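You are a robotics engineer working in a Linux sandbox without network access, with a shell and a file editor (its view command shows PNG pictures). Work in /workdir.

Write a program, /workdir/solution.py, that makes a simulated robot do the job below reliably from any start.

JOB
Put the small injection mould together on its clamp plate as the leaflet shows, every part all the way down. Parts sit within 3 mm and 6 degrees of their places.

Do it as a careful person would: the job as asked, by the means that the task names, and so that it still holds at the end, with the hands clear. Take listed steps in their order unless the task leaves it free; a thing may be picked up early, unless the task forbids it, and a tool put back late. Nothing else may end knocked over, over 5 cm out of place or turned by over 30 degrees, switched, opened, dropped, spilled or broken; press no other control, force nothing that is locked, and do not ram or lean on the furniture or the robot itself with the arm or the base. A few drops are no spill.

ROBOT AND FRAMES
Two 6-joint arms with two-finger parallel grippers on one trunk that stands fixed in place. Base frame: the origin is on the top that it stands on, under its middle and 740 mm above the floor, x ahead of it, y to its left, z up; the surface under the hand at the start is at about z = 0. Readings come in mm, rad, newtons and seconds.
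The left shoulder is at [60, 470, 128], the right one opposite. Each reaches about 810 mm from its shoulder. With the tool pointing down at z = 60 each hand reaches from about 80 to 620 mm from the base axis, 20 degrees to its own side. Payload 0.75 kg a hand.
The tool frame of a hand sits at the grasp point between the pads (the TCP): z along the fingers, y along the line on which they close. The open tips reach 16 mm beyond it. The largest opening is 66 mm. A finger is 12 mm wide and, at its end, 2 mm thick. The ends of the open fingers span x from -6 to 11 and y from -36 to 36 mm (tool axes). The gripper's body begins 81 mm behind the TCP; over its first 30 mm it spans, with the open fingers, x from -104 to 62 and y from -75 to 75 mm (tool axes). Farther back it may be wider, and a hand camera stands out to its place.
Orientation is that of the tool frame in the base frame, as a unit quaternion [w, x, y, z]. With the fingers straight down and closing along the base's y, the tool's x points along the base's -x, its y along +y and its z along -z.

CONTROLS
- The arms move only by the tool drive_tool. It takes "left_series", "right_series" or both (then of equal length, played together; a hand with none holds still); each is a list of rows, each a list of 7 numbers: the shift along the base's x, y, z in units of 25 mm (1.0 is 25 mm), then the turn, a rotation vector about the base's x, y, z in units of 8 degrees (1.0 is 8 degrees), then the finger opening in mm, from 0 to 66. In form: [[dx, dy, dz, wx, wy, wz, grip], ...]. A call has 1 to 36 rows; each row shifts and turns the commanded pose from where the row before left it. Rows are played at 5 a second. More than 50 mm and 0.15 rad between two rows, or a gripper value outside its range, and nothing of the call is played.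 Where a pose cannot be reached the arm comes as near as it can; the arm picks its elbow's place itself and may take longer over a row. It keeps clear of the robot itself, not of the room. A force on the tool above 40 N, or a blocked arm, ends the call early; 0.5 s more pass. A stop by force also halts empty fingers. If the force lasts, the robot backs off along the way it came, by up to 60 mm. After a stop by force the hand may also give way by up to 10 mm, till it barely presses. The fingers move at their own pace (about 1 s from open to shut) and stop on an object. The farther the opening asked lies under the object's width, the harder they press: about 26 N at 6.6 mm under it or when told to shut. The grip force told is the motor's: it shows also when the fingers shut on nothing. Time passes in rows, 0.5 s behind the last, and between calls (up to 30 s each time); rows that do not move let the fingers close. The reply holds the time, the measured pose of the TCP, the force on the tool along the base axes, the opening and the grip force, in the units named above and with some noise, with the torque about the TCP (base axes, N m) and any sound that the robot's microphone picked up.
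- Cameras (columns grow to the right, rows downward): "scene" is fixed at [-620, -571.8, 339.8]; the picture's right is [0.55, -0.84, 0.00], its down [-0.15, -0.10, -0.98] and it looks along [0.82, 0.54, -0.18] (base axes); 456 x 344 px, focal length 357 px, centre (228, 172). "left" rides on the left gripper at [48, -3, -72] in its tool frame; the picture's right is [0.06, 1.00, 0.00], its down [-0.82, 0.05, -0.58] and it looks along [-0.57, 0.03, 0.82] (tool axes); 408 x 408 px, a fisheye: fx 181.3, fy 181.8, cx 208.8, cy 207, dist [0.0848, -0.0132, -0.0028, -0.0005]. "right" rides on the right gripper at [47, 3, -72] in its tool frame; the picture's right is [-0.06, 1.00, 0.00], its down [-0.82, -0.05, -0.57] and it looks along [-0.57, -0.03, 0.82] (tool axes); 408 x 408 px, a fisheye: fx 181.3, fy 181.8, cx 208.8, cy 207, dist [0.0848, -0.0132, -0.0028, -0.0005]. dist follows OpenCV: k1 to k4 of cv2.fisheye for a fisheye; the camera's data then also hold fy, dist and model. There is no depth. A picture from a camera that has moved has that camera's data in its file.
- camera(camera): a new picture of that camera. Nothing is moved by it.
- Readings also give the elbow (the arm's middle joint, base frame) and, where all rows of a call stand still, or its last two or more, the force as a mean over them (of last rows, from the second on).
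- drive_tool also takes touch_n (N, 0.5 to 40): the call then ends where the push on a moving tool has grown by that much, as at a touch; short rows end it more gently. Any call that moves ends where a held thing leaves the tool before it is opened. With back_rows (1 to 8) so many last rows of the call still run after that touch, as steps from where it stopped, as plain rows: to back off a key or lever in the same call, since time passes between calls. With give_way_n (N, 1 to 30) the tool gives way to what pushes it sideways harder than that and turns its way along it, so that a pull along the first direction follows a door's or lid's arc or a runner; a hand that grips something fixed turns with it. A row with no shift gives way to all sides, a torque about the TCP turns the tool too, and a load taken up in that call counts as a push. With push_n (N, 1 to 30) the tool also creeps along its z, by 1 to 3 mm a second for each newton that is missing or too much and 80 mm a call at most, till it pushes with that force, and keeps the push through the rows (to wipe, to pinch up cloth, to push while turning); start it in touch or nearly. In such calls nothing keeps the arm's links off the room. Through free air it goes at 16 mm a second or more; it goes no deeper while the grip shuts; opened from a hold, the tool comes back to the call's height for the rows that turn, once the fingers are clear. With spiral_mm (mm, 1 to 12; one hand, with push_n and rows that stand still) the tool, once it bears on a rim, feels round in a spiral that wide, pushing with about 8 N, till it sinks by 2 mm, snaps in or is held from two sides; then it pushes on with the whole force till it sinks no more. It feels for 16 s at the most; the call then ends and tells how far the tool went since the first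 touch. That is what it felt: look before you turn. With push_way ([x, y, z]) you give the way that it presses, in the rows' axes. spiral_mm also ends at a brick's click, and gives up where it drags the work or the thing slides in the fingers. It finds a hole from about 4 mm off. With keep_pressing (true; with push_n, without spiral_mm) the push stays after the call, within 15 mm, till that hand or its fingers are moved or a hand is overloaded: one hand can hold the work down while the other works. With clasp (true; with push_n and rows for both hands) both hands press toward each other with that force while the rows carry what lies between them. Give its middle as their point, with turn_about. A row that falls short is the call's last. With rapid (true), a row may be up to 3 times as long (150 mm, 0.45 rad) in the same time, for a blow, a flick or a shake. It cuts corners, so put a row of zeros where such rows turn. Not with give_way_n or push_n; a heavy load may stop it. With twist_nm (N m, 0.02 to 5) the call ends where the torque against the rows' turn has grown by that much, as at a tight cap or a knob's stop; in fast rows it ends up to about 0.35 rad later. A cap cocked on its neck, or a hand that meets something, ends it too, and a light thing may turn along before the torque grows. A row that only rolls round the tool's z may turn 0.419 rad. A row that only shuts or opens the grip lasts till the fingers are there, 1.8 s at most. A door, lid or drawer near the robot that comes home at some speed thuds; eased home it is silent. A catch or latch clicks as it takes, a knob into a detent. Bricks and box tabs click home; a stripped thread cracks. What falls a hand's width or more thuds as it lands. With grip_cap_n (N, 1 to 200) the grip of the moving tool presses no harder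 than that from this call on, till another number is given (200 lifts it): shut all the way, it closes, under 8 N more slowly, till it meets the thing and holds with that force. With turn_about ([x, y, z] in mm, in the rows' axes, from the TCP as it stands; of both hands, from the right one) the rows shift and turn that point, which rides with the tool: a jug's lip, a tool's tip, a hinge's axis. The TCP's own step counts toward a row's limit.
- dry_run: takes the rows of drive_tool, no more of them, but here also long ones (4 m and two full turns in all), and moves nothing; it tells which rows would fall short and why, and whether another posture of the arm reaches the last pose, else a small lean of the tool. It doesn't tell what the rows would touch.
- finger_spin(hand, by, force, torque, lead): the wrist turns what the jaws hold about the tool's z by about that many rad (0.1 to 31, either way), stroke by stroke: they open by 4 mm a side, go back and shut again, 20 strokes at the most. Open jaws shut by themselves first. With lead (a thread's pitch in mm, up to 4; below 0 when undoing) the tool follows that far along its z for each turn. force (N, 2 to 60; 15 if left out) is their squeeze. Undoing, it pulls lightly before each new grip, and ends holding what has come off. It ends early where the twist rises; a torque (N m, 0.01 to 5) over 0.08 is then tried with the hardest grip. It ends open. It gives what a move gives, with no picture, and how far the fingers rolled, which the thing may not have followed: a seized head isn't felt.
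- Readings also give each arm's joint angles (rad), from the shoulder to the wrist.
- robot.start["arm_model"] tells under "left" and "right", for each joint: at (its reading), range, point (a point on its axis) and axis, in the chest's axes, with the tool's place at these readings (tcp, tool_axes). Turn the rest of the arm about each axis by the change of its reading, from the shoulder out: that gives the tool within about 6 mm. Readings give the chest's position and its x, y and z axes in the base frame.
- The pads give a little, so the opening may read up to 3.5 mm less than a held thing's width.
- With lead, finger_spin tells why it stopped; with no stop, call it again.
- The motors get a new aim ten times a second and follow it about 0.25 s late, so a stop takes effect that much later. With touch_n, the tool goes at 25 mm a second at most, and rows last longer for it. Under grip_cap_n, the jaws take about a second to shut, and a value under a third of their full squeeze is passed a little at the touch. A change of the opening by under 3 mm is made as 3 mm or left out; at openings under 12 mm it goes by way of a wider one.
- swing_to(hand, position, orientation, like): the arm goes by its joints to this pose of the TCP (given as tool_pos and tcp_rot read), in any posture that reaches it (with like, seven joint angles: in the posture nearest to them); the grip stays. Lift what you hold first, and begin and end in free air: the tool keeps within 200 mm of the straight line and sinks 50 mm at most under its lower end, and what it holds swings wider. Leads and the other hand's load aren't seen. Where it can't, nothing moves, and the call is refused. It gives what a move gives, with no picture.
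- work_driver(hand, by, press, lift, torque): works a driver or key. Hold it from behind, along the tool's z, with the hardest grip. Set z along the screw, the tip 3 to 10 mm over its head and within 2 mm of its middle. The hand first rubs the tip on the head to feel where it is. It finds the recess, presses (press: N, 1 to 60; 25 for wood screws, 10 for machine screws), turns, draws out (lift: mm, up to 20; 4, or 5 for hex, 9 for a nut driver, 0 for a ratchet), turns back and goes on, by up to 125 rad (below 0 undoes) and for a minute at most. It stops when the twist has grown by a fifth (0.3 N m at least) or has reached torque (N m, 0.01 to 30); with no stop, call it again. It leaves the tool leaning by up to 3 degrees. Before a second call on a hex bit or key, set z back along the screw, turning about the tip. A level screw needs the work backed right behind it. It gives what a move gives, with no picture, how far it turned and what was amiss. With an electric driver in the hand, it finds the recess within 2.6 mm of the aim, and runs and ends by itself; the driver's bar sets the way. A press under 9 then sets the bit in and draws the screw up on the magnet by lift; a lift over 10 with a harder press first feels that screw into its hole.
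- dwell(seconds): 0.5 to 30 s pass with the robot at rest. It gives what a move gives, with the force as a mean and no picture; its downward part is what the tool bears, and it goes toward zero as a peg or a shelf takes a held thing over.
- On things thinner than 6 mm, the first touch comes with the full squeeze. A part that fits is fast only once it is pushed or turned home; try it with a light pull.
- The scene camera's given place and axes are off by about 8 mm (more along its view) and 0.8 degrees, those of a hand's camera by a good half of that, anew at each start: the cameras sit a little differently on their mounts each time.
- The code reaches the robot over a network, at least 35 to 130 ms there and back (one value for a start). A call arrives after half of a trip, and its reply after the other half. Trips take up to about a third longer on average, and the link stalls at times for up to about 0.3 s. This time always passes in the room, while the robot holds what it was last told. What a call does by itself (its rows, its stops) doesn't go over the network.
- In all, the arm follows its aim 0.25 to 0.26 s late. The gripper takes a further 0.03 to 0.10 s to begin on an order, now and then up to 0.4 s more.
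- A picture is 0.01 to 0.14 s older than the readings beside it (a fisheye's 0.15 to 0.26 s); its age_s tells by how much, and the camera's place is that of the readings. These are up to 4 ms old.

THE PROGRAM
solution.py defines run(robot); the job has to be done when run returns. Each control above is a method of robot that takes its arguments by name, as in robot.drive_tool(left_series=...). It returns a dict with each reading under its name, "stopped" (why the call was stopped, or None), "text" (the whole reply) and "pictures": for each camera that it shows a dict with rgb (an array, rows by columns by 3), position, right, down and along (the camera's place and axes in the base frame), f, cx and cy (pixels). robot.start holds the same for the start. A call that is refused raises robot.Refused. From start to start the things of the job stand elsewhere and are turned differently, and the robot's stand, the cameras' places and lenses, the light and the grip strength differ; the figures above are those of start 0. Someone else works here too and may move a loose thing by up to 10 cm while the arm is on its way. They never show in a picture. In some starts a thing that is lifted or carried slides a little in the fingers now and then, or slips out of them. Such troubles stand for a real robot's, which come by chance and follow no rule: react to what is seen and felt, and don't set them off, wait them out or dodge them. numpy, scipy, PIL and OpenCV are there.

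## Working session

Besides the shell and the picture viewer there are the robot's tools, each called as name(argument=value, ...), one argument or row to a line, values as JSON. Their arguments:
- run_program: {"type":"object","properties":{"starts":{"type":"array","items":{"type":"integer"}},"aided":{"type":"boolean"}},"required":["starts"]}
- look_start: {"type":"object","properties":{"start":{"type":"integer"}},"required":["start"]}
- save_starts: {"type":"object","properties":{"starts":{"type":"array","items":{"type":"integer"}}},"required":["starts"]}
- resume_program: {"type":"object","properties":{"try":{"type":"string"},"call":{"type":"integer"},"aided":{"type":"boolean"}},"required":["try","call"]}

Start 0 reads:
time_s: 0.0
left_tool_pos: [352.5, 405.3, 295.5]
left_tcp_rot: [-0.005, 0.0, 1.0, 0.002]
left_force: [-0.1, 1.0, 0.1]
left_ft_torque: [0.0, -0.04, 0.01]
left_finger_gap: 66.1
left_grip_force: 0.1
left_joint angles: [0.218, -0.169, 0.0, 1.534, -0.002, 1.787, 0.218]
left_elbow: [68.0, 467.8, 434.1]
right_tool_pos: [300.3, -470.1, 325.1]
right_tcp_rot: [-0.005, 0.001, 1.0, -0.001]
right_force: [0.0, 0.2, 0.0]
right_ft_torque: [0.01, 0.0, 0.0]
right_finger_gap: 66.1
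right_grip_force: 0.1
right_joint angles: [0.002, -0.335, 0.0, 1.588, -0.002, 1.901, 0.002]
right_elbow: [17.9, -470.0, 431.1]
chest position: [-0.2, 0.1, 127.7]
chest axes: [[1.0, 0.0, 0.0], [0.0, 1.0, 0.0], [0.0, 0.0, 1.0]]
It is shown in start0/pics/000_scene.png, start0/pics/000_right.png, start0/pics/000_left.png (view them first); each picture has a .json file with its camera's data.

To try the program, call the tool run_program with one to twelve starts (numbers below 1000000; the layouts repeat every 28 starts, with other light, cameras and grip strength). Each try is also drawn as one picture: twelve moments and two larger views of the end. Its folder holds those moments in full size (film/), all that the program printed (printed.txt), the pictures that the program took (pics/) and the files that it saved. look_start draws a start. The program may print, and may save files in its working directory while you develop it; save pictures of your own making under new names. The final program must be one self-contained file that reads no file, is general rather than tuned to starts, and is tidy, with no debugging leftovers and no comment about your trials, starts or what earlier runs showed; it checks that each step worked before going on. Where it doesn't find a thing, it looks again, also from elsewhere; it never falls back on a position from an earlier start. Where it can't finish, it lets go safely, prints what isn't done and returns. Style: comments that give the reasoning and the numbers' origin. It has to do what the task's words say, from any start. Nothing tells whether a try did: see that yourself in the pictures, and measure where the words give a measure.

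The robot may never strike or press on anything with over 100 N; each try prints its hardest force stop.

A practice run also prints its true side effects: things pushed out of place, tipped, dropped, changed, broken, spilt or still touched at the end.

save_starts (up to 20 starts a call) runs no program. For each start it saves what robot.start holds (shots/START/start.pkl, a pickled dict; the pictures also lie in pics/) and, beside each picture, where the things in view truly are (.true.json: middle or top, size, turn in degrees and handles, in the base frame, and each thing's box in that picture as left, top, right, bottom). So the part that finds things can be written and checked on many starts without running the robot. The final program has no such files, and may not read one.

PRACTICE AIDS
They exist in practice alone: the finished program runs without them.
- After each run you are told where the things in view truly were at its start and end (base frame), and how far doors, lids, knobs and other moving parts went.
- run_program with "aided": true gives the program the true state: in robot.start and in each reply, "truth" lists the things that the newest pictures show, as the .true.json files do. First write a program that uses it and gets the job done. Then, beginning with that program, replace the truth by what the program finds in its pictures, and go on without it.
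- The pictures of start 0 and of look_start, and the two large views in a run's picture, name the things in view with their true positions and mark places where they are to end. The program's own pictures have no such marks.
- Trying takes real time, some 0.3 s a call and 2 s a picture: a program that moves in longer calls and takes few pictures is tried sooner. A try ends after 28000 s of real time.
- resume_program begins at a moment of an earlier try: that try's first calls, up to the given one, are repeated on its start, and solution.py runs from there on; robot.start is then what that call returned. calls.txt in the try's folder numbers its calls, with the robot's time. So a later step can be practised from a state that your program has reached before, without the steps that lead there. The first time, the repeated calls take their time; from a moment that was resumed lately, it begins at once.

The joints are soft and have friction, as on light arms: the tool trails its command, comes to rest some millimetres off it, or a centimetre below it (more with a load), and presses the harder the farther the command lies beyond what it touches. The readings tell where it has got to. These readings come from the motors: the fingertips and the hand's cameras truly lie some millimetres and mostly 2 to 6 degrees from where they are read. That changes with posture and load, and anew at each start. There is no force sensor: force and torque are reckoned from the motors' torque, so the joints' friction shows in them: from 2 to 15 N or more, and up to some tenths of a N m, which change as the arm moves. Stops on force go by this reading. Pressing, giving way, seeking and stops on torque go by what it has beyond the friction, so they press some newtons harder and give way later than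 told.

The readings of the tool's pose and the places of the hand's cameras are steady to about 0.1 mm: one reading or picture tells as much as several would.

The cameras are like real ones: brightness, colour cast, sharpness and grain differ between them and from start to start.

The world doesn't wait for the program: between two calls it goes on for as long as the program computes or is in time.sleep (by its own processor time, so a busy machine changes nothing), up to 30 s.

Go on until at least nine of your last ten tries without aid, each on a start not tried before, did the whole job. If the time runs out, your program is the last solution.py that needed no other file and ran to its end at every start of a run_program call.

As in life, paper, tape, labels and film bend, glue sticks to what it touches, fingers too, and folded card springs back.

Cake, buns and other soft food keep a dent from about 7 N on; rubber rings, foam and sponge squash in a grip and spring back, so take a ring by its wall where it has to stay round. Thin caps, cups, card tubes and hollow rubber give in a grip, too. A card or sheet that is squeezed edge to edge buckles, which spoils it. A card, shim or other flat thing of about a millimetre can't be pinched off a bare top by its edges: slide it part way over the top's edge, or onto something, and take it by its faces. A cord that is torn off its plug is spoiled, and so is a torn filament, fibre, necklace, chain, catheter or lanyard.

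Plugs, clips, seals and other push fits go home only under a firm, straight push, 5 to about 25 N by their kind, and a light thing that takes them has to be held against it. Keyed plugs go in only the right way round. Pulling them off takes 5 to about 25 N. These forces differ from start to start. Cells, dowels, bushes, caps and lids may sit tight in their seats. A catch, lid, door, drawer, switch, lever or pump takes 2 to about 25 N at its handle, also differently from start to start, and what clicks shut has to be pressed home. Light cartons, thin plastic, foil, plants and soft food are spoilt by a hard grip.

```bash
cd /workdir; ls -laR . | head -50; cat start0/pics/*.json; nproc; free -g
```

```text
.:
total 16
drwxr-xr-x  4 agent agent 4096 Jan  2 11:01 .
drwxr-xr-x 22 root  root  4096 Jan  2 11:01 ..
drwxr-xr-x  2 agent agent 4096 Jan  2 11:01 pics
drwxr-xr-x  3 agent agent 4096 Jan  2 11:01 start0

./pics:
total 8
drwxr-xr-x 2 agent agent 4096 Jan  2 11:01 .
drwxr-xr-x 4 agent agent 4096 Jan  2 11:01 ..

./start0:
total 12
drwxr-xr-x 3 agent agent 4096 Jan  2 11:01 .
drwxr-xr-x 4 agent agent 4096 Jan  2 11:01 ..
drwxr-xr-x 2 agent agent 4096 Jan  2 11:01 pics

./start0/pics:
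total 732
drwxr-xr-x 2 agent agent   4096 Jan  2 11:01 .
drwxr-xr-x 3 agent agent   4096 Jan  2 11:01 ..
-rw-r--r-- 1 agent agent    271 Jan  1  1970 000_left.json
-rw-r--r-- 1 agent agent 201416 Jan  1  1970 000_left.png
-rw-r--r-- 1 agent agent    275 Jan  1  1970 000_right.json
-rw-r--r-- 1 agent agent 271489 Jan  1  1970 000_right.png
-rw-r--r-- 1 agent agent    196 Jan  1  1970 000_scene.json
-rw-r--r-- 1 agent agent 246238 Jan  1  1970 000_scene.png
{"position": [306.3, 402.2, 368.1], "right": [-0.0609, 0.9981, 0.0058], "down": [0.8217, 0.0468, 0.5681], "along": [0.5668, 0.0394, -0.823], "f": 181.3, "cx": 208.8, "cy": 207.0, "fy": 181.8, "dist": [0.0848, -0.0132, -0.0028, -0.0005], "model": "fisheye", "age_s": 0.25}{"position": [252.9, -466.5, 396.1], "right": [0.0608, 0.9982, -0.002], "down": [0.8224, -0.0489, 0.5668], "along": [0.5657, -0.0361, -0.8239], "f": 181.3, "cx": 208.8, "cy": 207.0, "fy": 181.8, "dist": [0.0848, -0.0132, -0.0028, -0.0005], "model": "fisheye", "age_s": 0.161}{"position": [-620.0, -571.8, 339.8], "right": [0.5484, -0.8362, 0.0], "down": [-0.1532, -0.1005, -0.9831], "along": [0.822, 0.5391, -0.1833], "f": 356.6, "cx": 228.0, "cy": 172.0, "age_s": 0.066}2
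               total        used        free      shared  buff/cache   available
Mem:               3           0           3           0           0           3
Swap:              0           0           0
```

View /workdir/start0/pics/000_scene.png

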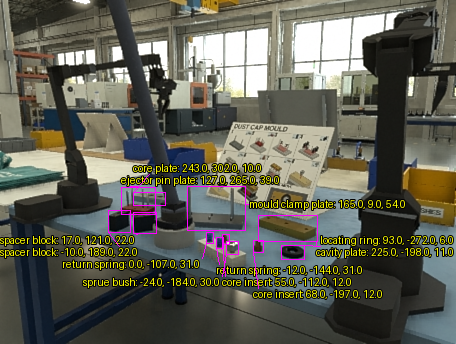

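View /workdir/start0/pics/000_right.png

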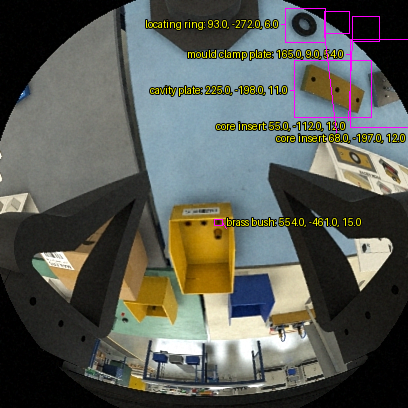

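View /workdir/start0/pics/000_left.png

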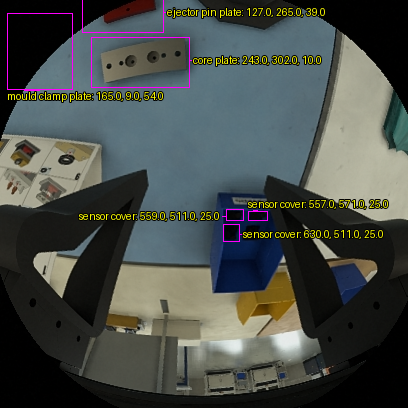

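save_starts(
  starts=[0,1,2,3,4,5,6,7,8,9,10,11,12,13,14,15,16,17,18,19],
)

```text
shots/0: start.pkl, pics/000_scene.true.json, pics/000_right.true.json, pics/000_left.true.json
shots/1: start.pkl, pics/000_scene.true.json, pics/000_right.true.json, pics/000_left.true.json
shots/2: start.pkl, pics/000_scene.true.json, pics/000_right.true.json, pics/000_left.true.json
shots/3: start.pkl, pics/000_scene.true.json, pics/000_right.true.json, pics/000_left.true.json
shots/4: start.pkl, pics/000_scene.true.json, pics/000_right.true.json, pics/000_left.true.json
shots/5: start.pkl, pics/000_scene.true.json, pics/000_right.true.json, pics/000_left.true.json
shots/6: start.pkl, pics/000_scene.true.json, pics/000_right.true.json, pics/000_left.true.json
shots/7: start.pkl, pics/000_scene.true.json, pics/000_right.true.json, pics/000_left.true.json
shots/8: start.pkl, pics/000_scene.true.json, pics/000_right.true.json, pics/000_left.true.json
shots/9: start.pkl, pics/000_scene.true.json, pics/000_right.true.json, pics/000_left.true.json
shots/10: start.pkl, pics/000_scene.true.json, pics/000_right.true.json, pics/000_left.true.json
shots/11: start.pkl, pics/000_scene.true.json, pics/000_right.true.json, pics/000_left.true.json
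shots/12: start.pkl, pics/000_scene.true.json, pics/000_right.true.json, pics/000_left.true.json
shots/13: start.pkl, pics/000_scene.true.json, pics/000_right.true.json, pics/000_left.true.json
shots/14: start.pkl, pics/000_scene.true.json, pics/000_right.true.json, pics/000_left.true.json
shots/15: start.pkl, pics/000_scene.true.json, pics/000_right.true.json, pics/000_left.true.json
shots/16: start.pkl, pics/000_scene.true.json, pics/000_right.true.json, pics/000_left.true.json
shots/17: start.pkl, pics/000_scene.true.json, pics/000_right.true.json, pics/000_left.true.json
shots/18: start.pkl, pics/000_scene.true.json, pics/000_right.true.json, pics/000_left.true.json
shots/19: start.pkl, pics/000_scene.true.json, pics/000_right.true.json, pics/000_left.true.json
```

look_start(
  start=1,
)

```text
time_s: 0.0
left_tool_pos: [300.3, 469.1, 325.8]
left_tcp_rot: [-0.003, 0.002, 1.0, 0.001]
left_force: [-0.2, 0.1, -0.1]
left_ft_torque: [-0.03, -0.02, 0.02]
left_finger_gap: 66.0
left_grip_force: 0.1
left_joint angles: [0.003, -0.339, 0.0, 1.588, -0.002, 1.899, 0.0]
left_elbow: [17.0, 470.0, 431.0]
right_tool_pos: [230.2, -349.6, 385.7]
right_tcp_rot: [-0.003, 0.0, 1.0, -0.003]
right_force: [-1.7, 0.0, 0.0]
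right_ft_torque: [-0.02, 0.03, 0.0]
right_finger_gap: 66.0
right_grip_force: 0.0
right_joint angles: [0.614, -0.349, 0.0, 1.375, -0.002, 2.122, 0.614]
right_elbow: [22.1, -497.0, 430.1]
chest position: [-0.1, -0.1, 128.1]
chest axes: [[1.0, -0.0004, 0.0], [0.0004, 1.0, 0.0], [0.0, 0.0, 1.0]]
pictures: runs/002_start1/pics/000_scene.png, runs/002_start1/pics/000_right.png, runs/002_start1/pics/000_left.png
```

```bash
cd /workdir; cat shots/0/pics/000_scene.true.json; echo; cat shots/0/pics/000_right.true.json; echo; cat shots/0/pics/000_left.true.json; echo; python3 -c "
import pickle
d=pickle.load(open('shots/0/start.pkl','rb'))
for k,v in d.items():
    if k=='pictures':
        for c,p in v.items(): print(c,{a:(b if a!='rgb' else b.shape) for a,b in p.items()})
    else: print(k,v)
"; ls shots/0/pics; python3 -V; pip list 2>/dev/null
```

```text
{"time_s": 0.0, "things": [{"name": "mould clamp plate", "centre": [165.0, 9.0, 54.0], "size": [190.0, 84.0, 107.0], "yaw": -65.0, "tilt": 0, "foot_top_z": [0.0, 107.0], "box": [187, 186, 245, 230]}, {"name": "spacer block", "centre": [17.0, 121.0, 22.0], "size": [24.0, 56.0, 44.0], "yaw": -119.0, "tilt": 0, "foot_top_z": [0.0, 44.0], "box": [133, 212, 156, 233]}, {"name": "spacer block", "centre": [-10.0, 189.0, 22.0], "size": [24.0, 56.0, 44.0], "yaw": -80.0, "tilt": 0, "foot_top_z": [0.0, 44.0], "box": [108, 210, 130, 232]}, {"name": "ejector pin plate", "centre": [127.0, 265.0, 39.0], "size": [94.0, 52.0, 78.0], "yaw": -79.0, "tilt": 0, "foot_top_z": [0.0, 78.0], "box": [121, 187, 155, 214]}, {"name": "return spring", "centre": [0.0, -107.0, 31.0], "size": [16.0, 16.0, 30.0], "yaw": -108.0, "tilt": 0, "foot_top_z": [16.0, 46.0], "box": [206, 232, 213, 243]}, {"name": "return spring", "centre": [-12.0, -144.0, 31.0], "size":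 [16.0, 16.0, 30.0], "yaw": -108.0, "tilt": 0, "foot_top_z": [16.0, 46.0], "box": [216, 237, 223, 248]}, {"name": "core plate", "centre": [243.0, 302.0, 10.0], "size": [150.0, 56.0, 20.0], "yaw": -82.0, "tilt": 0, "foot_top_z": [0.0, 20.0], "box": [133, 192, 165, 205]}, {"name": "core insert", "centre": [55.0, -112.0, 12.0], "size": [21.0, 21.0, 24.0], "yaw": -83.0, "tilt": 0, "foot_top_z": [0.0, 24.0], "box": [222, 234, 229, 244]}, {"name": "core insert", "centre": [68.0, -197.0, 12.0], "size": [21.0, 21.0, 24.0], "yaw": -72.0, "tilt": 0, "foot_top_z": [0.0, 24.0], "box": [253, 240, 263, 252]}, {"name": "cavity plate", "centre": [225.0, -198.0, 11.0], "size": [150.0, 56.0, 22.0], "yaw": -102.0, "tilt": 0, "foot_top_z": [0.0, 22.0], "box": [258, 215, 317, 241]}, {"name": "sprue bush", "centre": [-24.0, -184.0, 30.0], "size": [26.0, 26.0, 36.0], "yaw": -108.0, "tilt": 0, "foot_top_z": [12.0, 48.0], "box": [226, 241, 238, 254]}, {"name": "locating ring", "centre": [93.0, -272.0, 6.0], "size": [52.0, 52.0, 11.0], "yaw": -63.0, "tilt": 0, "foot_top_z": [0.0, 11.0], "box": [281, 245, 304, 259]}, {"name": "sensor cover", "centre": [559.0, 511.0, 25.0], "size": [39.0, 56.0, 41.0], "yaw": -89.0, "tilt": 0, "foot_top_z": [4.0, 45.0]}, {"name": "sensor cover", "centre": [557.0, 571.0, 25.0], "size": [39.0, 56.0, 41.0], "yaw": -89.0, "tilt": 0, "foot_top_z": [4.0, 45.0]}, {"name": "brass bush", "centre": [554.0, -461.0, 15.0], "size": [22.0, 22.0, 22.0], "yaw": 0.0, "tilt": 0, "foot_top_z": [4.0, 26.0]}, {"name": "sensor cover", "centre": [630.0, 511.0, 25.0], "size": [39.0, 56.0, 41.0], "yaw": -93.0, "tilt": 0, "foot_top_z": [4.0, 45.0]}]}
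{"time_s": 0.0, "things": [{"name": "mould clamp plate", "centre": [165.0, 9.0, 54.0], "size": [190.0, 84.0, 107.0], "yaw": -65.0, "tilt": 0, "foot_top_z": [0.0, 107.0], "box": [350, 39, 422, 127]}, {"name": "spacer block", "centre": [17.0, 121.0, 22.0], "size": [24.0, 56.0, 44.0], "yaw": -119.0, "tilt": 0, "foot_top_z": [0.0, 44.0]}, {"name": "spacer block", "centre": [-10.0, 189.0, 22.0], "size": [24.0, 56.0, 44.0], "yaw": -80.0, "tilt": 0, "foot_top_z": [0.0, 44.0]}, {"name": "ejector pin plate", "centre": [127.0, 265.0, 39.0], "size": [94.0, 52.0, 78.0], "yaw": -79.0, "tilt": 0, "foot_top_z": [0.0, 78.0]}, {"name": "return spring", "centre": [0.0, -107.0, 31.0], "size": [16.0, 16.0, 30.0], "yaw": -108.0, "tilt": 0, "foot_top_z": [16.0, 46.0]}, {"name": "return spring", "centre": [-12.0, -144.0, 31.0], "size": [16.0, 16.0, 30.0], "yaw": -108.0, "tilt": 0, "foot_top_z": [16.0, 46.0]}, {"name": "core plate", "centre": [243.0, 302.0, 10.0], "size": [150.0, 56.0, 20.0], "yaw": -82.0, "tilt": 0, "foot_top_z": [0.0, 20.0]}, {"name": "core insert", "centre": [55.0, -112.0, 12.0], "size": [21.0, 21.0, 24.0], "yaw": -83.0, "tilt": 0, "foot_top_z": [0.0, 24.0], "box": [352, 16, 379, 41]}, {"name": "core insert", "centre": [68.0, -197.0, 12.0], "size": [21.0, 21.0, 24.0], "yaw": -72.0, "tilt": 0, "foot_top_z": [0.0, 24.0], "box": [324, 11, 349, 33]}, {"name": "cavity plate", "centre": [225.0, -198.0, 11.0], "size": [150.0, 56.0, 22.0], "yaw": -102.0, "tilt": 0, "foot_top_z": [0.0, 22.0], "box": [294, 60, 371, 117]}, {"name": "sprue bush", "centre": [-24.0, -184.0, 30.0], "size": [26.0, 26.0, 36.0], "yaw": -108.0, "tilt": 0, "foot_top_z": [12.0, 48.0]}, {"name": "locating ring", "centre": [93.0, -272.0, 6.0], "size": [52.0, 52.0, 11.0], "yaw": -63.0, "tilt": 0, "foot_top_z": [0.0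, 11.0], "box": [285, 8, 325, 42]}, {"name": "sensor cover", "centre": [559.0, 511.0, 25.0], "size": [39.0, 56.0, 41.0], "yaw": -89.0, "tilt": 0, "foot_top_z": [4.0, 45.0]}, {"name": "sensor cover", "centre": [557.0, 571.0, 25.0], "size": [39.0, 56.0, 41.0], "yaw": -89.0, "tilt": 0, "foot_top_z": [4.0, 45.0]}, {"name": "brass bush", "centre": [554.0, -461.0, 15.0], "size": [22.0, 22.0, 22.0], "yaw": 0.0, "tilt": 0, "foot_top_z": [4.0, 26.0], "box": [214, 219, 222, 225]}, {"name": "sensor cover", "centre": [630.0, 511.0, 25.0], "size": [39.0, 56.0, 41.0], "yaw": -93.0, "tilt": 0, "foot_top_z": [4.0, 45.0]}]}
{"time_s": 0.0, "things": [{"name": "mould clamp plate", "centre": [165.0, 9.0, 54.0], "size": [190.0, 84.0, 107.0], "yaw": -65.0, "tilt": 0, "foot_top_z": [0.0, 107.0], "box": [7, 13, 72, 89]}, {"name": "spacer block", "centre": [17.0, 121.0, 22.0], "size": [24.0, 56.0, 44.0], "yaw": -119.0, "tilt": 0, "foot_top_z": [0.0, 44.0]}, {"name": "spacer block", "centre": [-10.0, 189.0, 22.0], "size": [24.0, 56.0, 44.0], "yaw": -80.0, "tilt": 0, "foot_top_z": [0.0, 44.0]}, {"name": "ejector pin plate", "centre": [127.0, 265.0, 39.0], "size": [94.0, 52.0, 78.0], "yaw": -79.0, "tilt": 0, "foot_top_z": [0.0, 78.0], "box": [82, -13, 163, 32]}, {"name": "return spring", "centre": [0.0, -107.0, 31.0], "size": [16.0, 16.0, 30.0], "yaw": -108.0, "tilt": 0, "foot_top_z": [16.0, 46.0]}, {"name": "return spring", "centre": [-12.0, -144.0, 31.0], "size": [16.0, 16.0, 30.0], "yaw": -108.0, "tilt": 0, "foot_top_z": [16.0, 46.0]}, {"name": "core plate", "centre": [243.0, 302.0, 10.0], "size": [150.0, 56.0, 20.0], "yaw": -82.0, "tilt": 0, "foot_top_z": [0.0, 20.0], "box": [91, 37, 189, 87]}, {"name": "core insert", "centre": [55.0, -112.0, 12.0], "size": [21.0, 21.0, 24.0], "yaw": -83.0, "tilt":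 0, "foot_top_z": [0.0, 24.0]}, {"name": "core insert", "centre": [68.0, -197.0, 12.0], "size": [21.0, 21.0, 24.0], "yaw": -72.0, "tilt": 0, "foot_top_z": [0.0, 24.0]}, {"name": "cavity plate", "centre": [225.0, -198.0, 11.0], "size": [150.0, 56.0, 22.0], "yaw": -102.0, "tilt": 0, "foot_top_z": [0.0, 22.0]}, {"name": "sprue bush", "centre": [-24.0, -184.0, 30.0], "size": [26.0, 26.0, 36.0], "yaw": -108.0, "tilt": 0, "foot_top_z": [12.0, 48.0]}, {"name": "locating ring", "centre": [93.0, -272.0, 6.0], "size": [52.0, 52.0, 11.0], "yaw": -63.0, "tilt": 0, "foot_top_z": [0.0, 11.0]}, {"name": "sensor cover", "centre": [559.0, 511.0, 25.0], "size": [39.0, 56.0, 41.0], "yaw": -89.0, "tilt": 0, "foot_top_z": [4.0, 45.0], "box": [226, 209, 243, 220]}, {"name": "sensor cover", "centre": [557.0, 571.0, 25.0], "size": [39.0, 56.0, 41.0], "yaw": -89.0, "tilt": 0, "foot_top_z": [4.0, 45.0], "box": [248, 211, 267, 220]}, {"name": "brass bush", "centre": [554.0, -461.0, 15.0], "size": [22.0, 22.0, 22.0], "yaw": 0.0, "tilt": 0, "foot_top_z": [4.0, 26.0]}, {"name": "sensor cover", "centre": [630.0, 511.0, 25.0], "size": [39.0, 56.0, 41.0], "yaw": -93.0, "tilt": 0, "foot_top_z": [4.0, 45.0], "box": [223, 224, 239, 241]}]}
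stopped None
text time_s: 0.0
left_tool_pos: [352.5, 405.3, 295.5]
left_tcp_rot: [-0.005, 0.0, 1.0, 0.002]
left_force: [-0.1, 1.0, 0.1]
left_ft_torque: [0.0, -0.04, 0.01]
left_finger_gap: 66.1
left_grip_force: 0.1
left_joint angles: [0.218, -0.169, 0.0, 1.534, -0.002, 1.787, 0.218]
left_elbow: [68.0, 467.8, 434.1]
right_tool_pos: [300.3, -470.1, 325.1]
right_tcp_rot: [-0.005, 0.001, 1.0, -0.001]
right_force: [0.0, 0.2, 0.0]
right_ft_torque: [0.01, 0.0, 0.0]
right_finger_gap: 66.1
right_grip_force: 0.1
right_joint angles: [0.002, -0.335, 0.0, 1.588, -0.002, 1.901, 0.002]
right_elbow: [17.9, -470.0, 431.1]
chest position: [-0.2, 0.1, 127.7]
chest axes: [[1.0, 0.0, 0.0], [0.0, 1.0, 0.0], [0.0, 0.0, 1.0]]
time_s 0.0
left_tool_pos [352.5, 405.3, 295.5]
left_tcp_rot [-0.005, 0.0, 1.0, 0.002]
left_force [-0.1, 1.0, 0.1]
left_ft_torque [0.0, -0.04, 0.01]
left_finger_gap 66.1
left_grip_force 0.1
left_joint angles [0.218, -0.169, 0.0, 1.534, -0.002, 1.787, 0.218]
left_elbow [68.0, 467.8, 434.1]
right_tool_pos [300.3, -470.1, 325.1]
right_tcp_rot [-0.005, 0.001, 1.0, -0.001]
right_force [0.0, 0.2, 0.0]
right_ft_torque [0.01, 0.0, 0.0]
right_finger_gap 66.1
right_grip_force 0.1
right_joint angles [0.002, -0.335, 0.0, 1.588, -0.002, 1.901, 0.002]
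right_elbow [17.9, -470.0, 431.1]
chest position [-0.2, 0.1, 127.7]
chest axes [[1.0, 0.0, 0.0], [0.0, 1.0, 0.0], [0.0, 0.0, 1.0]]
scene {'position': array([-620. , -571.8,  339.8]), 'right': array([ 0.5484, -0.8362,  0.    ]), 'down': array([-0.1532, -0.1005, -0.9831]), 'along': array([ 0.822 ,  0.5391, -0.1833]), 'f': 356.6, 'cx': 228.0, 'cy': 172.0, 'age_s': 0.066, 'rgb': (344, 456, 3)}
right {'position': array([ 252.9, -466.5,  396.1]), 'right': array([ 0.0608,  0.9982, -0.002 ]), 'down': array([ 0.8224, -0.0489,  0.5668]), 'along': array([ 0.5657, -0.0361, -0.8239]), 'f': 181.3, 'cx': 208.8, 'cy': 207.0, 'fy': 181.8, 'dist': array([ 0.0848, -0.0132, -0.0028, -0.0005]), 'model': 'fisheye', 'age_s': 0.161, 'rgb': (408, 408, 3)}
left {'position': array([306.3, 402.2, 368.1]), 'right': array([-0.0609,  0.9981,  0.0058]), 'down': array([0.8217, 0.0468, 0.5681]), 'along': array([ 0.5668,  0.0394, -0.823 ]), 'f': 181.3, 'cx': 208.8, 'cy': 207.0, 'fy': 181.8, 'dist': array([ 0.0848, -0.0132, -0.0028, -0.0005]), 'model': 'fisheye', 'age_s': 0.25, 'rgb': (408, 408, 3)}
arm_model {'left': {'at': [0.21869, -0.1693, 0.0, 1.53414, -0.00175, 1.78792, 0.21764], 'range': [[-3.05433, 3.05433], [-1.81514, 1.22173], [0.0, 0.0], [0.03491, 3.10669], [-3.05433, 3.05433], [-1.8326, 2.19911], [-3.05433, 3.05433]], 'point': [[60.0, 470.0, -48.0], [60.0, 470.0, 0.0], [60.0, 470.0, 0.0], [68.0, 468.2, 305.8], [259.1, 425.8, 346.7], [354.7, 404.5, 367.1], [353.5, 404.9, 262.4]], 'axis': [[0.0, 0.0, -1.0], [0.2169, 0.9762, 0.0], [0.0, 0.0, 0.0], [0.2169, 0.9762, 0.0], [-0.9556, 0.2123, -0.2044], [0.2166, 0.9763, 0.0017], [0.0105, -0.0041, 0.9999]], 'slides': [False, False, False, False, False, False, False], 'tcp': [352.6, 405.3, 167.4], 'tool_axes': [[-1.0, -0.0001, 0.0097], [-0.0001, 1.0, 0.0041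], [-0.0097, 0.0041, -0.9999]]}, 'right': {'at': [0.0014, -0.33528, 0.0, 1.58825, -0.00209, 1.90049, 0.00192], 'range': [[-3.05433, 3.05433], [-1.81514, 1.22173], [0.0, 0.0], [0.03491, 3.10669], [-3.05433, 3.05433], [-1.8326, 2.19911], [-3.05433, 3.05433]], 'point': [[60.0, -470.0, -48.0], [60.0, -470.0, 0.0], [60.0, -470.0, 0.0], [17.5, -470.1, 302.9], [207.5, -469.8, 365.4], [302.5, -469.6, 396.7], [301.2, -469.9, 291.9]], 'axis': [[0.0, 0.0, 1.0], [-0.0015, 1.0, 0.0], [0.0, 0.0, 0.0], [-0.0015, 1.0, 0.0], [0.9499, 0.0014, 0.3125], [-0.0008, 1.0, -0.0021], [-0.0118, -0.0021, -0.9999]], 'slides': [False, False, False, False, False, False, False], 'tcp': [300.2, -470.1, 197.0], 'tool_axes': [[-0.9999, 0.002, 0.011], [0.002, 1.0, -0.0021], [-0.011, -0.0021, -0.9999]]}}
000_left.json
000_left.png
000_left.true.json
000_right.json
000_right.png
000_right.true.json
000_scene.json
000_scene.png
000_scene.true.json
Python 3.13.15
```

View /workdir/runs/002_start1/pics/000_scene.png

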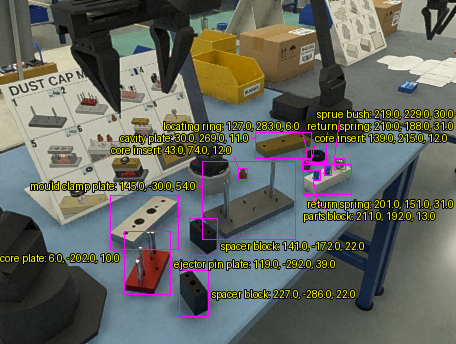

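```bash
cd /workdir; cat > tool_list.py <<'E'
import pickle,json,sys,numpy as np
for s in map(int,sys.argv[1:]):
    d=pickle.load(open(f'shots/{s}/start.pkl','rb'))
    p=d['pictures']['scene']
    print('==',s,'cam',p['position'],p['along'],p['f'],p['rgb'].shape,'L',d['left_tool_pos'],'R',d['right_tool_pos'],'chest',d['chest position'], d['arm_model']['left']['point'][1],d['arm_model']['right']['point'][1])
    T={}
    for c in ['scene','left','right']:
        for t in json.load(open(f'shots/{s}/pics/000_{c}.true.json'))['things']:
            T[(t['name'],tuple(t['centre']))]=t
    print('; '.join(f"{t['name']} {[int(x) for x in t['centre']]} {int(t['yaw'])}" for t in T.values()))
E
python3 tool_list.py $(seq 0 19); python3 -c "
import cv2,scipy,numpy;print(cv2.__version__,scipy.__version__,numpy.__version__)"; python3 -c "import matplotlib" ; python3 -c "import torch"; python3 -c "import mujoco"; python3 -c "import sklearn"; which gcc g++ cc
```

```text
== 0 cam [-620.  -571.8  339.8] [ 0.822   0.5391 -0.1833] 356.6 (344, 456, 3) L [352.5, 405.3, 295.5] R [300.3, -470.1, 325.1] chest [-0.2, 0.1, 127.7] [60.0, 470.0, 0.0] [60.0, -470.0, 0.0]
mould clamp plate [165, 9, 54] -65; spacer block [17, 121, 22] -119; spacer block [-10, 189, 22] -80; ejector pin plate [127, 265, 39] -79; return spring [0, -107, 31] -108; return spring [-12, -144, 31] -108; core plate [243, 302, 10] -82; core insert [55, -112, 12] -83; core insert [68, -197, 12] -72; cavity plate [225, -198, 11] -102; sprue bush [-24, -184, 30] -108; locating ring [93, -272, 6] -63; sensor cover [559, 511, 25] -89; sensor cover [557, 571, 25] -89; brass bush [554, -461, 15] 0; sensor cover [630, 511, 25] -93
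== 1 cam [ 592.  -624.3  557.7] [-0.5592  0.6572 -0.5053] 417.2 (344, 456, 3) L [300.3, 469.1, 325.8] R [230.2, -349.6, 385.7] chest [-0.1, -0.1, 128.1] [60.0, 470.0, 0.0] [60.0, -470.0, 0.0]
mould clamp plate [145, -30, 54] 77; spacer block [141, -172, 22] 81; spacer block [227, -286, 22] 72; ejector pin plate [119, -292, 39] 121; return spring [201, 151, 31] 77; return spring [210, 188, 31] 77; core plate [6, -202, 10] 102; core insert [43, 74, 12] 107; core insert [139, 215, 12] 74; cavity plate [30, 269, 11] 70; sprue bush [219, 229, 30] 77; locating ring [127, 283, 6] 86; parts block [211, 192, 13] 77
== 2 cam [  797.2 -1021.9   491.2] [-0.5539  0.7836 -0.2814] 472.6 (344, 456, 3) L [395.3, 470.7, 253.4] R [345.7, -376.5, 258.1] chest [-0.1, -0.0, 128.0] [60.0, 470.0, 0.0] [60.0, -470.0, 0.0]
mould clamp plate [133, -3, 54] 96; spacer block [238, -124, 22] 87; spacer block [249, -206, 22] 69; ejector pin plate [145, -273, 39] 74; return spring [264, 166, 31] 105; return spring [253, 203, 31] 105; core plate [17, -162, 10] 100; core insert [165, 197, 12] 84; cavity plate [32, 252, 11] 106; sprue bush [242, 243, 30] 105; locating ring [169, 314, 6] 97; parts block [252, 207, 13] 105
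== 3 cam [-458.1  440.8  488.7] [ 0.7265 -0.5382 -0.4272] 414.3 (344, 456, 3) L [314.1, 164.4, 257.5] R [335.8, -113.7, 256.2] chest [-0.1, 0.1, 128.0] [60.0, 470.0, 0.0] [60.0, -470.0, 0.0]
mould clamp plate [135, -5, 54] -78; spacer block [3, 128, 22] -98; spacer block [39, 251, 22] -56; ejector pin plate [148, 224, 39] -115; return spring [48, -207, 31] -99; return spring [42, -245, 31] -99; core plate [265, 140, 10] -108; core insert [157, -140, 12] -68; core insert [104, -147, 12] -60; cavity plate [261, -240, 11] -111; sprue bush [36, -286, 30] -99; locating ring [152, -314, 6] -87; mould leaflet [456, 64, 133] -85; parts block [42, -249, 13] -99
== 4 cam [ 748.3 -948.1  610.7] [-0.4845  0.7857 -0.3845] 472.6 (344, 456, 3) L [348.9, 67.6, 255.8] R [312.6, -278.6, 314.0] chest [-0.1, 0.1, 128.1] [60.0, 470.0, 0.0] [60.0, -470.0, 0.0]
mould clamp plate [170, 7, 54] 53; spacer block [312, -38, 22] 89; spacer block [254, -190, 22] 104; ejector pin plate [165, -246, 39] 72; return spring [287, 159, 31] 81; return spring [293, 197, 31] 81; core plate [31, -223, 10] 82; core insert [142, 139, 12] 83; core insert [211, 140, 12] 95; cavity plate [45, 286, 11] 116; sprue bush [299, 238, 30] 81; locating ring [213, 376, 6] 100; parts block [294, 201, 13] 81
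== 5 cam [-541.5 -649.3  472.1] [ 0.7293  0.5969 -0.3345] 357.3 (344, 456, 3) L [409.5, 435.4, 257.8] R [300.0, -469.8, 325.6] chest [0.0, -0.1, 128.0] [60.0, 470.0, 0.0] [60.0, -470.0, 0.0]
mould clamp plate [163, 54, 54] -87; spacer block [24, 119, 22] -84; spacer block [15, 215, 22] -128; ejector pin plate [123, 285, 39] -86; return spring [52, -90, 31] -104; return spring [43, -127, 31] -104; core plate [220, 269, 10] -73; core insert [157, -161, 12] -86; core insert [104, -141, 12] -106; cavity plate [271, -165, 11] -101; sprue bush [33, -167, 30] -104; locating ring [77, -301, 6] -98; sensor cover [559, 511, 25] -89; sensor cover [630, 511, 25] -93; parts bin [630, 540, 60] -89; sensor cover [630, 572, 25] -91
== 6 cam [-414.7 -613.3  490.7] [ 0.577   0.7084 -0.4065] 427.2 (344, 456, 3) L [306.9, 284.2, 301.8] R [344.9, -82.5, 255.2] chest [-0.2, -0.0, 128.1] [60.0, 470.0, 0.0] [60.0, -470.0, 0.0]
mould clamp plate [167, 16, 54] -91; spacer block [75, 105, 22] -59; spacer block [36, 268, 22] -82; ejector pin plate [123, 207, 39] -69; return spring [15, -194, 31] -105; return spring [5, -231, 31] -105; core plate [247, 263, 10] -120; core insert [166, -186, 12] -68; core insert [12, -98, 12] -123; cavity plate [266, -251, 11] -86; sprue bush [-6, -272, 30] -105; locating ring [183, -273, 6] -84; mould leaflet [458, 13, 133] -92; parts block [4, -235, 13] -105
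== 7 cam [-390.5  628.   344.9] [ 0.6511 -0.7292 -0.2104] 472.6 (344, 456, 3) L [283.7, 213.3, 286.8] R [287.3, -42.3, 255.5] chest [0.2, -0.0, 128.0] [60.0, 470.0, 0.0] [60.0, -470.0, 0.0]
mould clamp plate [128, 50, 54] -90; spacer block [39, 104, 22] -123; spacer block [34, 180, 22] -62; ejector pin plate [132, 249, 39] -122; return spring [-21, -89, 31] -94; return spring [-23, -127, 31] -94; core plate [264, 191, 10] -70; core insert [227, -99, 12] -66; core insert [39, -151, 12] -92; cavity plate [259, -248, 11] -89; sprue bush [-26, -169, 30] -94; locating ring [38, -276, 6] -107; mould leaflet [458, 50, 133] -89; parts block [-24, -131, 13] -94
== 8 cam [-542.9 -686.   373.1] [ 0.7272  0.6542 -0.2079] 348.9 (344, 456, 3) L [283.7, 308.7, 306.5] R [299.8, -469.9, 325.6] chest [-0.1, -0.3, 127.8] [60.0, 470.0, 0.0] [60.0, -470.0, 0.0]
mould clamp plate [141, 49, 54] -117; spacer block [-15, 154, 22] -119; spacer block [61, 195, 22] -118; ejector pin plate [77, 287, 39] -114; return spring [-9, -129, 31] -79; return spring [-2, -166, 31] -79; core plate [213, 324, 10] -80; core insert [142, -89, 12] -104; core insert [98, -171, 12] -63; cavity plate [279, -190, 11] -92; sprue bush [6, -207, 30] -79; locating ring [159, -226, 6] -98; mould leaflet [469, 95, 133] -95; brass bush [554, -448, 15] 0; brass bush [554, -491, 15] 0; brass bush [554, -411, 15] 0
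== 9 cam [-521.  -567.2  465.6] [ 0.6884  0.6313 -0.3572] 465.1 (344, 456, 3) L [326.6, 138.1, 280.8] R [341.8, -94.1, 255.2] chest [-0.2, -0.2, 127.9] [60.0, 470.0, 0.0] [60.0, -470.0, 0.0]
mould clamp plate [156, -40, 54] -69; spacer block [16, 95, 22] -74; spacer block [-13, 211, 22] -86; ejector pin plate [117, 167, 39] -79; return spring [40, -173, 31] -94; return spring [38, -211, 31] -94; core plate [248, 225, 10] -106; core insert [116, -173, 12] -94; core insert [134, -255, 12] -70; cavity plate [213, -260, 11] -85; sprue bush [35, -253, 30] -94; locating ring [117, -346, 6] -79; mould leaflet [412, -136, 133] -104; parts block [37, -215, 13] -94
== 10 cam [-510.9 -533.   546.1] [ 0.6555  0.6071 -0.4492] 425.4 (344, 456, 3) L [302.1, 185.5, 256.6] R [339.9, -99.4, 255.6] chest [-0.1, -0.1, 127.9] [60.0, 470.0, 0.0] [60.0, -470.0, 0.0]
mould clamp plate [154, -7, 54] -73; spacer block [44, 148, 22] -112; spacer block [-13, 230, 22] -53; ejector pin plate [92, 240, 39] -70; return spring [21, -224, 31] -85; return spring [25, -262, 31] -85; core plate [255, 206, 10] -116; core insert [250, -130, 12] -102; core insert [125, -209, 12] -119; cavity plate [267, -267, 11] -107; sprue bush [28, -304, 30] -85; locating ring [154, -322, 6] -98; mould leaflet [474, 24, 133] -102; parts block [25, -266, 13] -85
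== 11 cam [ 326.3    6.9 1098.7] [-0.2019 -0.0067 -0.9794] 472.6 (344, 456, 3) L [300.2, 469.8, 314.5] R [299.1, -396.8, 317.9] chest [0.2, -0.0, 128.0] [60.0, 470.0, 0.0] [60.0, -470.0, 0.0]
mould clamp plate [128, -56, 54] 101; spacer block [257, -97, 22] 72; spacer block [230, -235, 22] 95; ejector pin plate [117, -246, 39] 113; return spring [179, 84, 31] 84; return spring [183, 121, 31] 84; core plate [4, -269, 10] 71; core insert [43, 119, 12] 54; core insert [166, 242, 12] 69; cavity plate [9, 233, 11] 122; sprue bush [187, 163, 30] 84; locating ring [157, 321, 6] 122
== 12 cam [ 761.7 -606.7  400.9] [-0.6717  0.6923 -0.2635] 472.6 (344, 456, 3) L [300.7, 469.9, 325.1] R [331.4, -389.2, 337.2] chest [0.0, -0.2, 127.9] [60.0, 470.0, 0.0] [60.0, -470.0, 0.0]
mould clamp plate [155, -26, 54] 104; spacer block [262, -169, 22] 74; spacer block [212, -223, 22] 98; ejector pin plate [101, -265, 39] 97; return spring [245, 210, 31] 81; return spring [251, 248, 31] 81; core plate [21, -172, 10] 94; core insert [174, 179, 12] 127; core insert [167, 133, 12] 99; cavity plate [29, 159, 11] 92; sprue bush [258, 289, 30] 81; locating ring [174, 289, 6] 88; parts block [252, 252, 13] 81
== 13 cam [ 622.2 -695.2  462.2] [-0.551   0.752  -0.3619] 457.3 (344, 456, 3) L [300.6, 469.5, 325.3] R [264.0, -392.9, 381.7] chest [-0.1, 0.2, 128.0] [60.0, 470.0, 0.0] [60.0, -470.0, 0.0]
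mould clamp plate [151, -39, 54] 97; spacer block [261, -136, 22] 72; spacer block [219, -279, 22] 108; ejector pin plate [120, -222, 39] 88; return spring [260, 217, 31] 88; return spring [262, 255, 31] 88; core plate [6, -265, 10] 56; core insert [29, 91, 12] 92; core insert [239, 116, 12] 97; cavity plate [25, 233, 11] 108; sprue bush [263, 297, 30] 88; locating ring [175, 320, 6] 110; parts block [262, 259, 13] 88
== 14 cam [ 446.1 -693.   477.7] [-0.3531  0.8109 -0.4667] 457.3 (344, 456, 3) L [300.2, 470.4, 325.4] R [285.7, -306.2, 340.3] chest [0.0, -0.0, 128.0] [60.0, 470.0, 0.0] [60.0, -470.0, 0.0]
mould clamp plate [146, -55, 54] 69; spacer block [251, -202, 22] 101; spacer block [262, -259, 22] 108; ejector pin plate [109, -237, 39] 111; return spring [216, 131, 31] 66; return spring [231, 165, 31] 66; core plate [5, -171, 10] 83; core insert [24, 126, 12] 86; core insert [155, 145, 12] 68; cavity plate [30, 286, 11] 79; sprue bush [248, 204, 30] 66; locating ring [140, 298, 6] 116; parts block [233, 169, 13] 66
== 15 cam [-438.9 -745.8  528.4] [ 0.6065  0.6748 -0.4206] 361.5 (344, 456, 3) L [302.9, 289.3, 346.2] R [300.7, -470.0, 325.6] chest [-0.0, -0.0, 128.1] [60.0, 470.0, 0.0] [60.0, -470.0, 0.0]
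mould clamp plate [117, 41, 54] -100; spacer block [-19, 146, 22] -120; spacer block [-36, 302, 22] -69; ejector pin plate [91, 264, 39] -81; return spring [-37, -140, 31] -108; return spring [-49, -176, 31] -108; core plate [199, 248, 10] -97; core insert [49, -112, 12] -108; core insert [120, -112, 12] -67; cavity plate [188, -247, 11] -78; sprue bush [-62, -216, 30] -108; locating ring [-6, -302, 6] -118; brass bush [504, -461, 15] 0; brass bush [504, -498, 15] 0; brass bush [504, -541, 15] 0; brass bush [556, -462, 15] 0
== 16 cam [-798.7 -795.2  646.5] [ 0.7354  0.5717 -0.3637] 472.6 (344, 456, 3) L [307.8, 320.3, 257.9] R [300.1, -470.0, 325.7] chest [0.0, -0.1, 128.0] [60.0, 470.0, 0.0] [60.0, -470.0, 0.0]
mould clamp plate [128, 112, 54] -87; spacer block [3, 174, 22] -79; spacer block [42, 309, 22] -78; ejector pin plate [119, 291, 39] -95; return spring [57, -128, 31] -95; return spring [53, -166, 31] -95; core plate [204, 326, 10] -90; core insert [118, -32, 12] -96; core insert [0, -97, 12] -93; cavity plate [217, -91, 11] -129; sprue bush [50, -208, 30] -95; locating ring [127, -248, 6] -71; mould leaflet [460, 155, 133] -95; brass bush [554, -448, 15] 0; brass bush [554, -491, 15] 0; brass bush [606, -412, 15] 0
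== 17 cam [-403.8  963.   665.2] [ 0.4709 -0.7641 -0.441 ] 472.6 (344, 456, 3) L [305.7, 179.6, 299.2] R [348.5, -64.5, 255.3] chest [-0.1, -0.1, 128.0] [60.0, 470.0, 0.0] [60.0, -470.0, 0.0]
mould clamp plate [163, 16, 54] -95; spacer block [21, 121, 22] -127; spacer block [11, 259, 22] -63; ejector pin plate [105, 217, 39] -107; return spring [34, -192, 31] -93; core plate [226, 211, 10] -71; core insert [132, -163, 12] -90; core insert [243, -90, 12] -126; cavity plate [218, -264, 11] -85; sprue bush [32, -234, 30] -93; locating ring [137, -321, 6] -84; mould leaflet [430, 117, 133] -93; parts block [34, -196, 13] -93
== 18 cam [-257.5  672.6  491.5] [ 0.4943 -0.7644 -0.414 ] 430.4 (344, 456, 3) L [317.3, 158.9, 256.3] R [335.7, -113.2, 255.9] chest [-0.0, -0.1, 127.7] [60.0, 470.0, 0.0] [60.0, -470.0, 0.0]
mould clamp plate [156, 4, 54] -69; spacer block [17, 81, 22] -100; spacer block [34, 221, 22] -94; ejector pin plate [124, 225, 39] -82; return spring [9, -234, 31] -101; return spring [2, -271, 31] -101; core plate [247, 224, 10] -67; core insert [168, -139, 12] -96; core insert [-13, -179, 12] -81; cavity plate [243, -324, 11] -90; sprue bush [-6, -312, 30] -101; locating ring [96, -312, 6] -101; mould leaflet [469, -4, 133] -100; parts block [1, -275, 13] -101
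== 19 cam [-422.7 -727.3  468.2] [ 0.651   0.685  -0.3271] 364.6 (344, 456, 3) L [293.0, 385.5, 293.2] R [300.1, -469.9, 325.2] chest [0.0, -0.2, 128.1] [60.0, 470.0, 0.0] [60.0, -470.0, 0.0]
mould clamp plate [131, 63, 54] -110; spacer block [79, 211, 22] -60; spacer block [-23, 250, 22] -88; ejector pin plate [153, 307, 39] -64; return spring [37, -154, 31] -115; return spring [21, -189, 31] -115; core plate [259, 268, 10] -83; core insert [235, -13, 12] -110; core insert [172, -187, 12] -68; cavity plate [261, -212, 11] -85; sprue bush [4, -227, 30] -115; locating ring [164, -250, 6] -109; mould leaflet [471, 114, 133] -103; brass bush [554, -491, 15] 0; brass bush [554, -448, 15] 0; brass bush [554, -411, 15] 0
4.12.0 1.16.1 2.3.5Traceback (most recent call last):
  File "<string>", line 1, in <module>
    import matplotlib
ModuleNotFoundError: No module named 'matplotlib'
Traceback (most recent call last):
  File "<string>", line 1, in <module>
    import torch
ModuleNotFoundError: No module named 'torch'
Traceback (most recent call last):
  File "<string>", line 1, in <module>
    import sklearn
ModuleNotFoundError: No module named 'sklearn'
which: no gcc in (/usr/local/sbin:/usr/local/bin:/usr/sbin:/usr/bin:/sbin:/bin)
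which: no g++ in (/usr/local/sbin:/usr/local/bin:/usr/sbin:/usr/bin:/sbin:/bin)
which: no cc in (/usr/local/sbin:/usr/local/bin:/usr/sbin:/usr/bin:/sbin:/bin)
```

```bash
cd /workdir; mkdir -p v; python3 -c "
import pickle,numpy as np,cv2
for k in range(2):
  ims=[]
  for s in range(k*10,k*10+10):
    d=pickle.load(open(f'shots/{s}/start.pkl','rb'))
    im=d['pictures']['scene']['rgb'][:,:,::-1].copy()
    im=cv2.resize(im,(456,344))
    cv2.putText(im,str(s),(5,20),0,0.7,(0,255,255),2)
    ims.append(im)
  ims+= [ims[0]*0]*2
  cv2.imwrite(f'v/sc{k}.png',np.vstack([np.hstack(ims[i*4:i*4+4]) for i in range(3)]))
"
```

```text
(no output)
```

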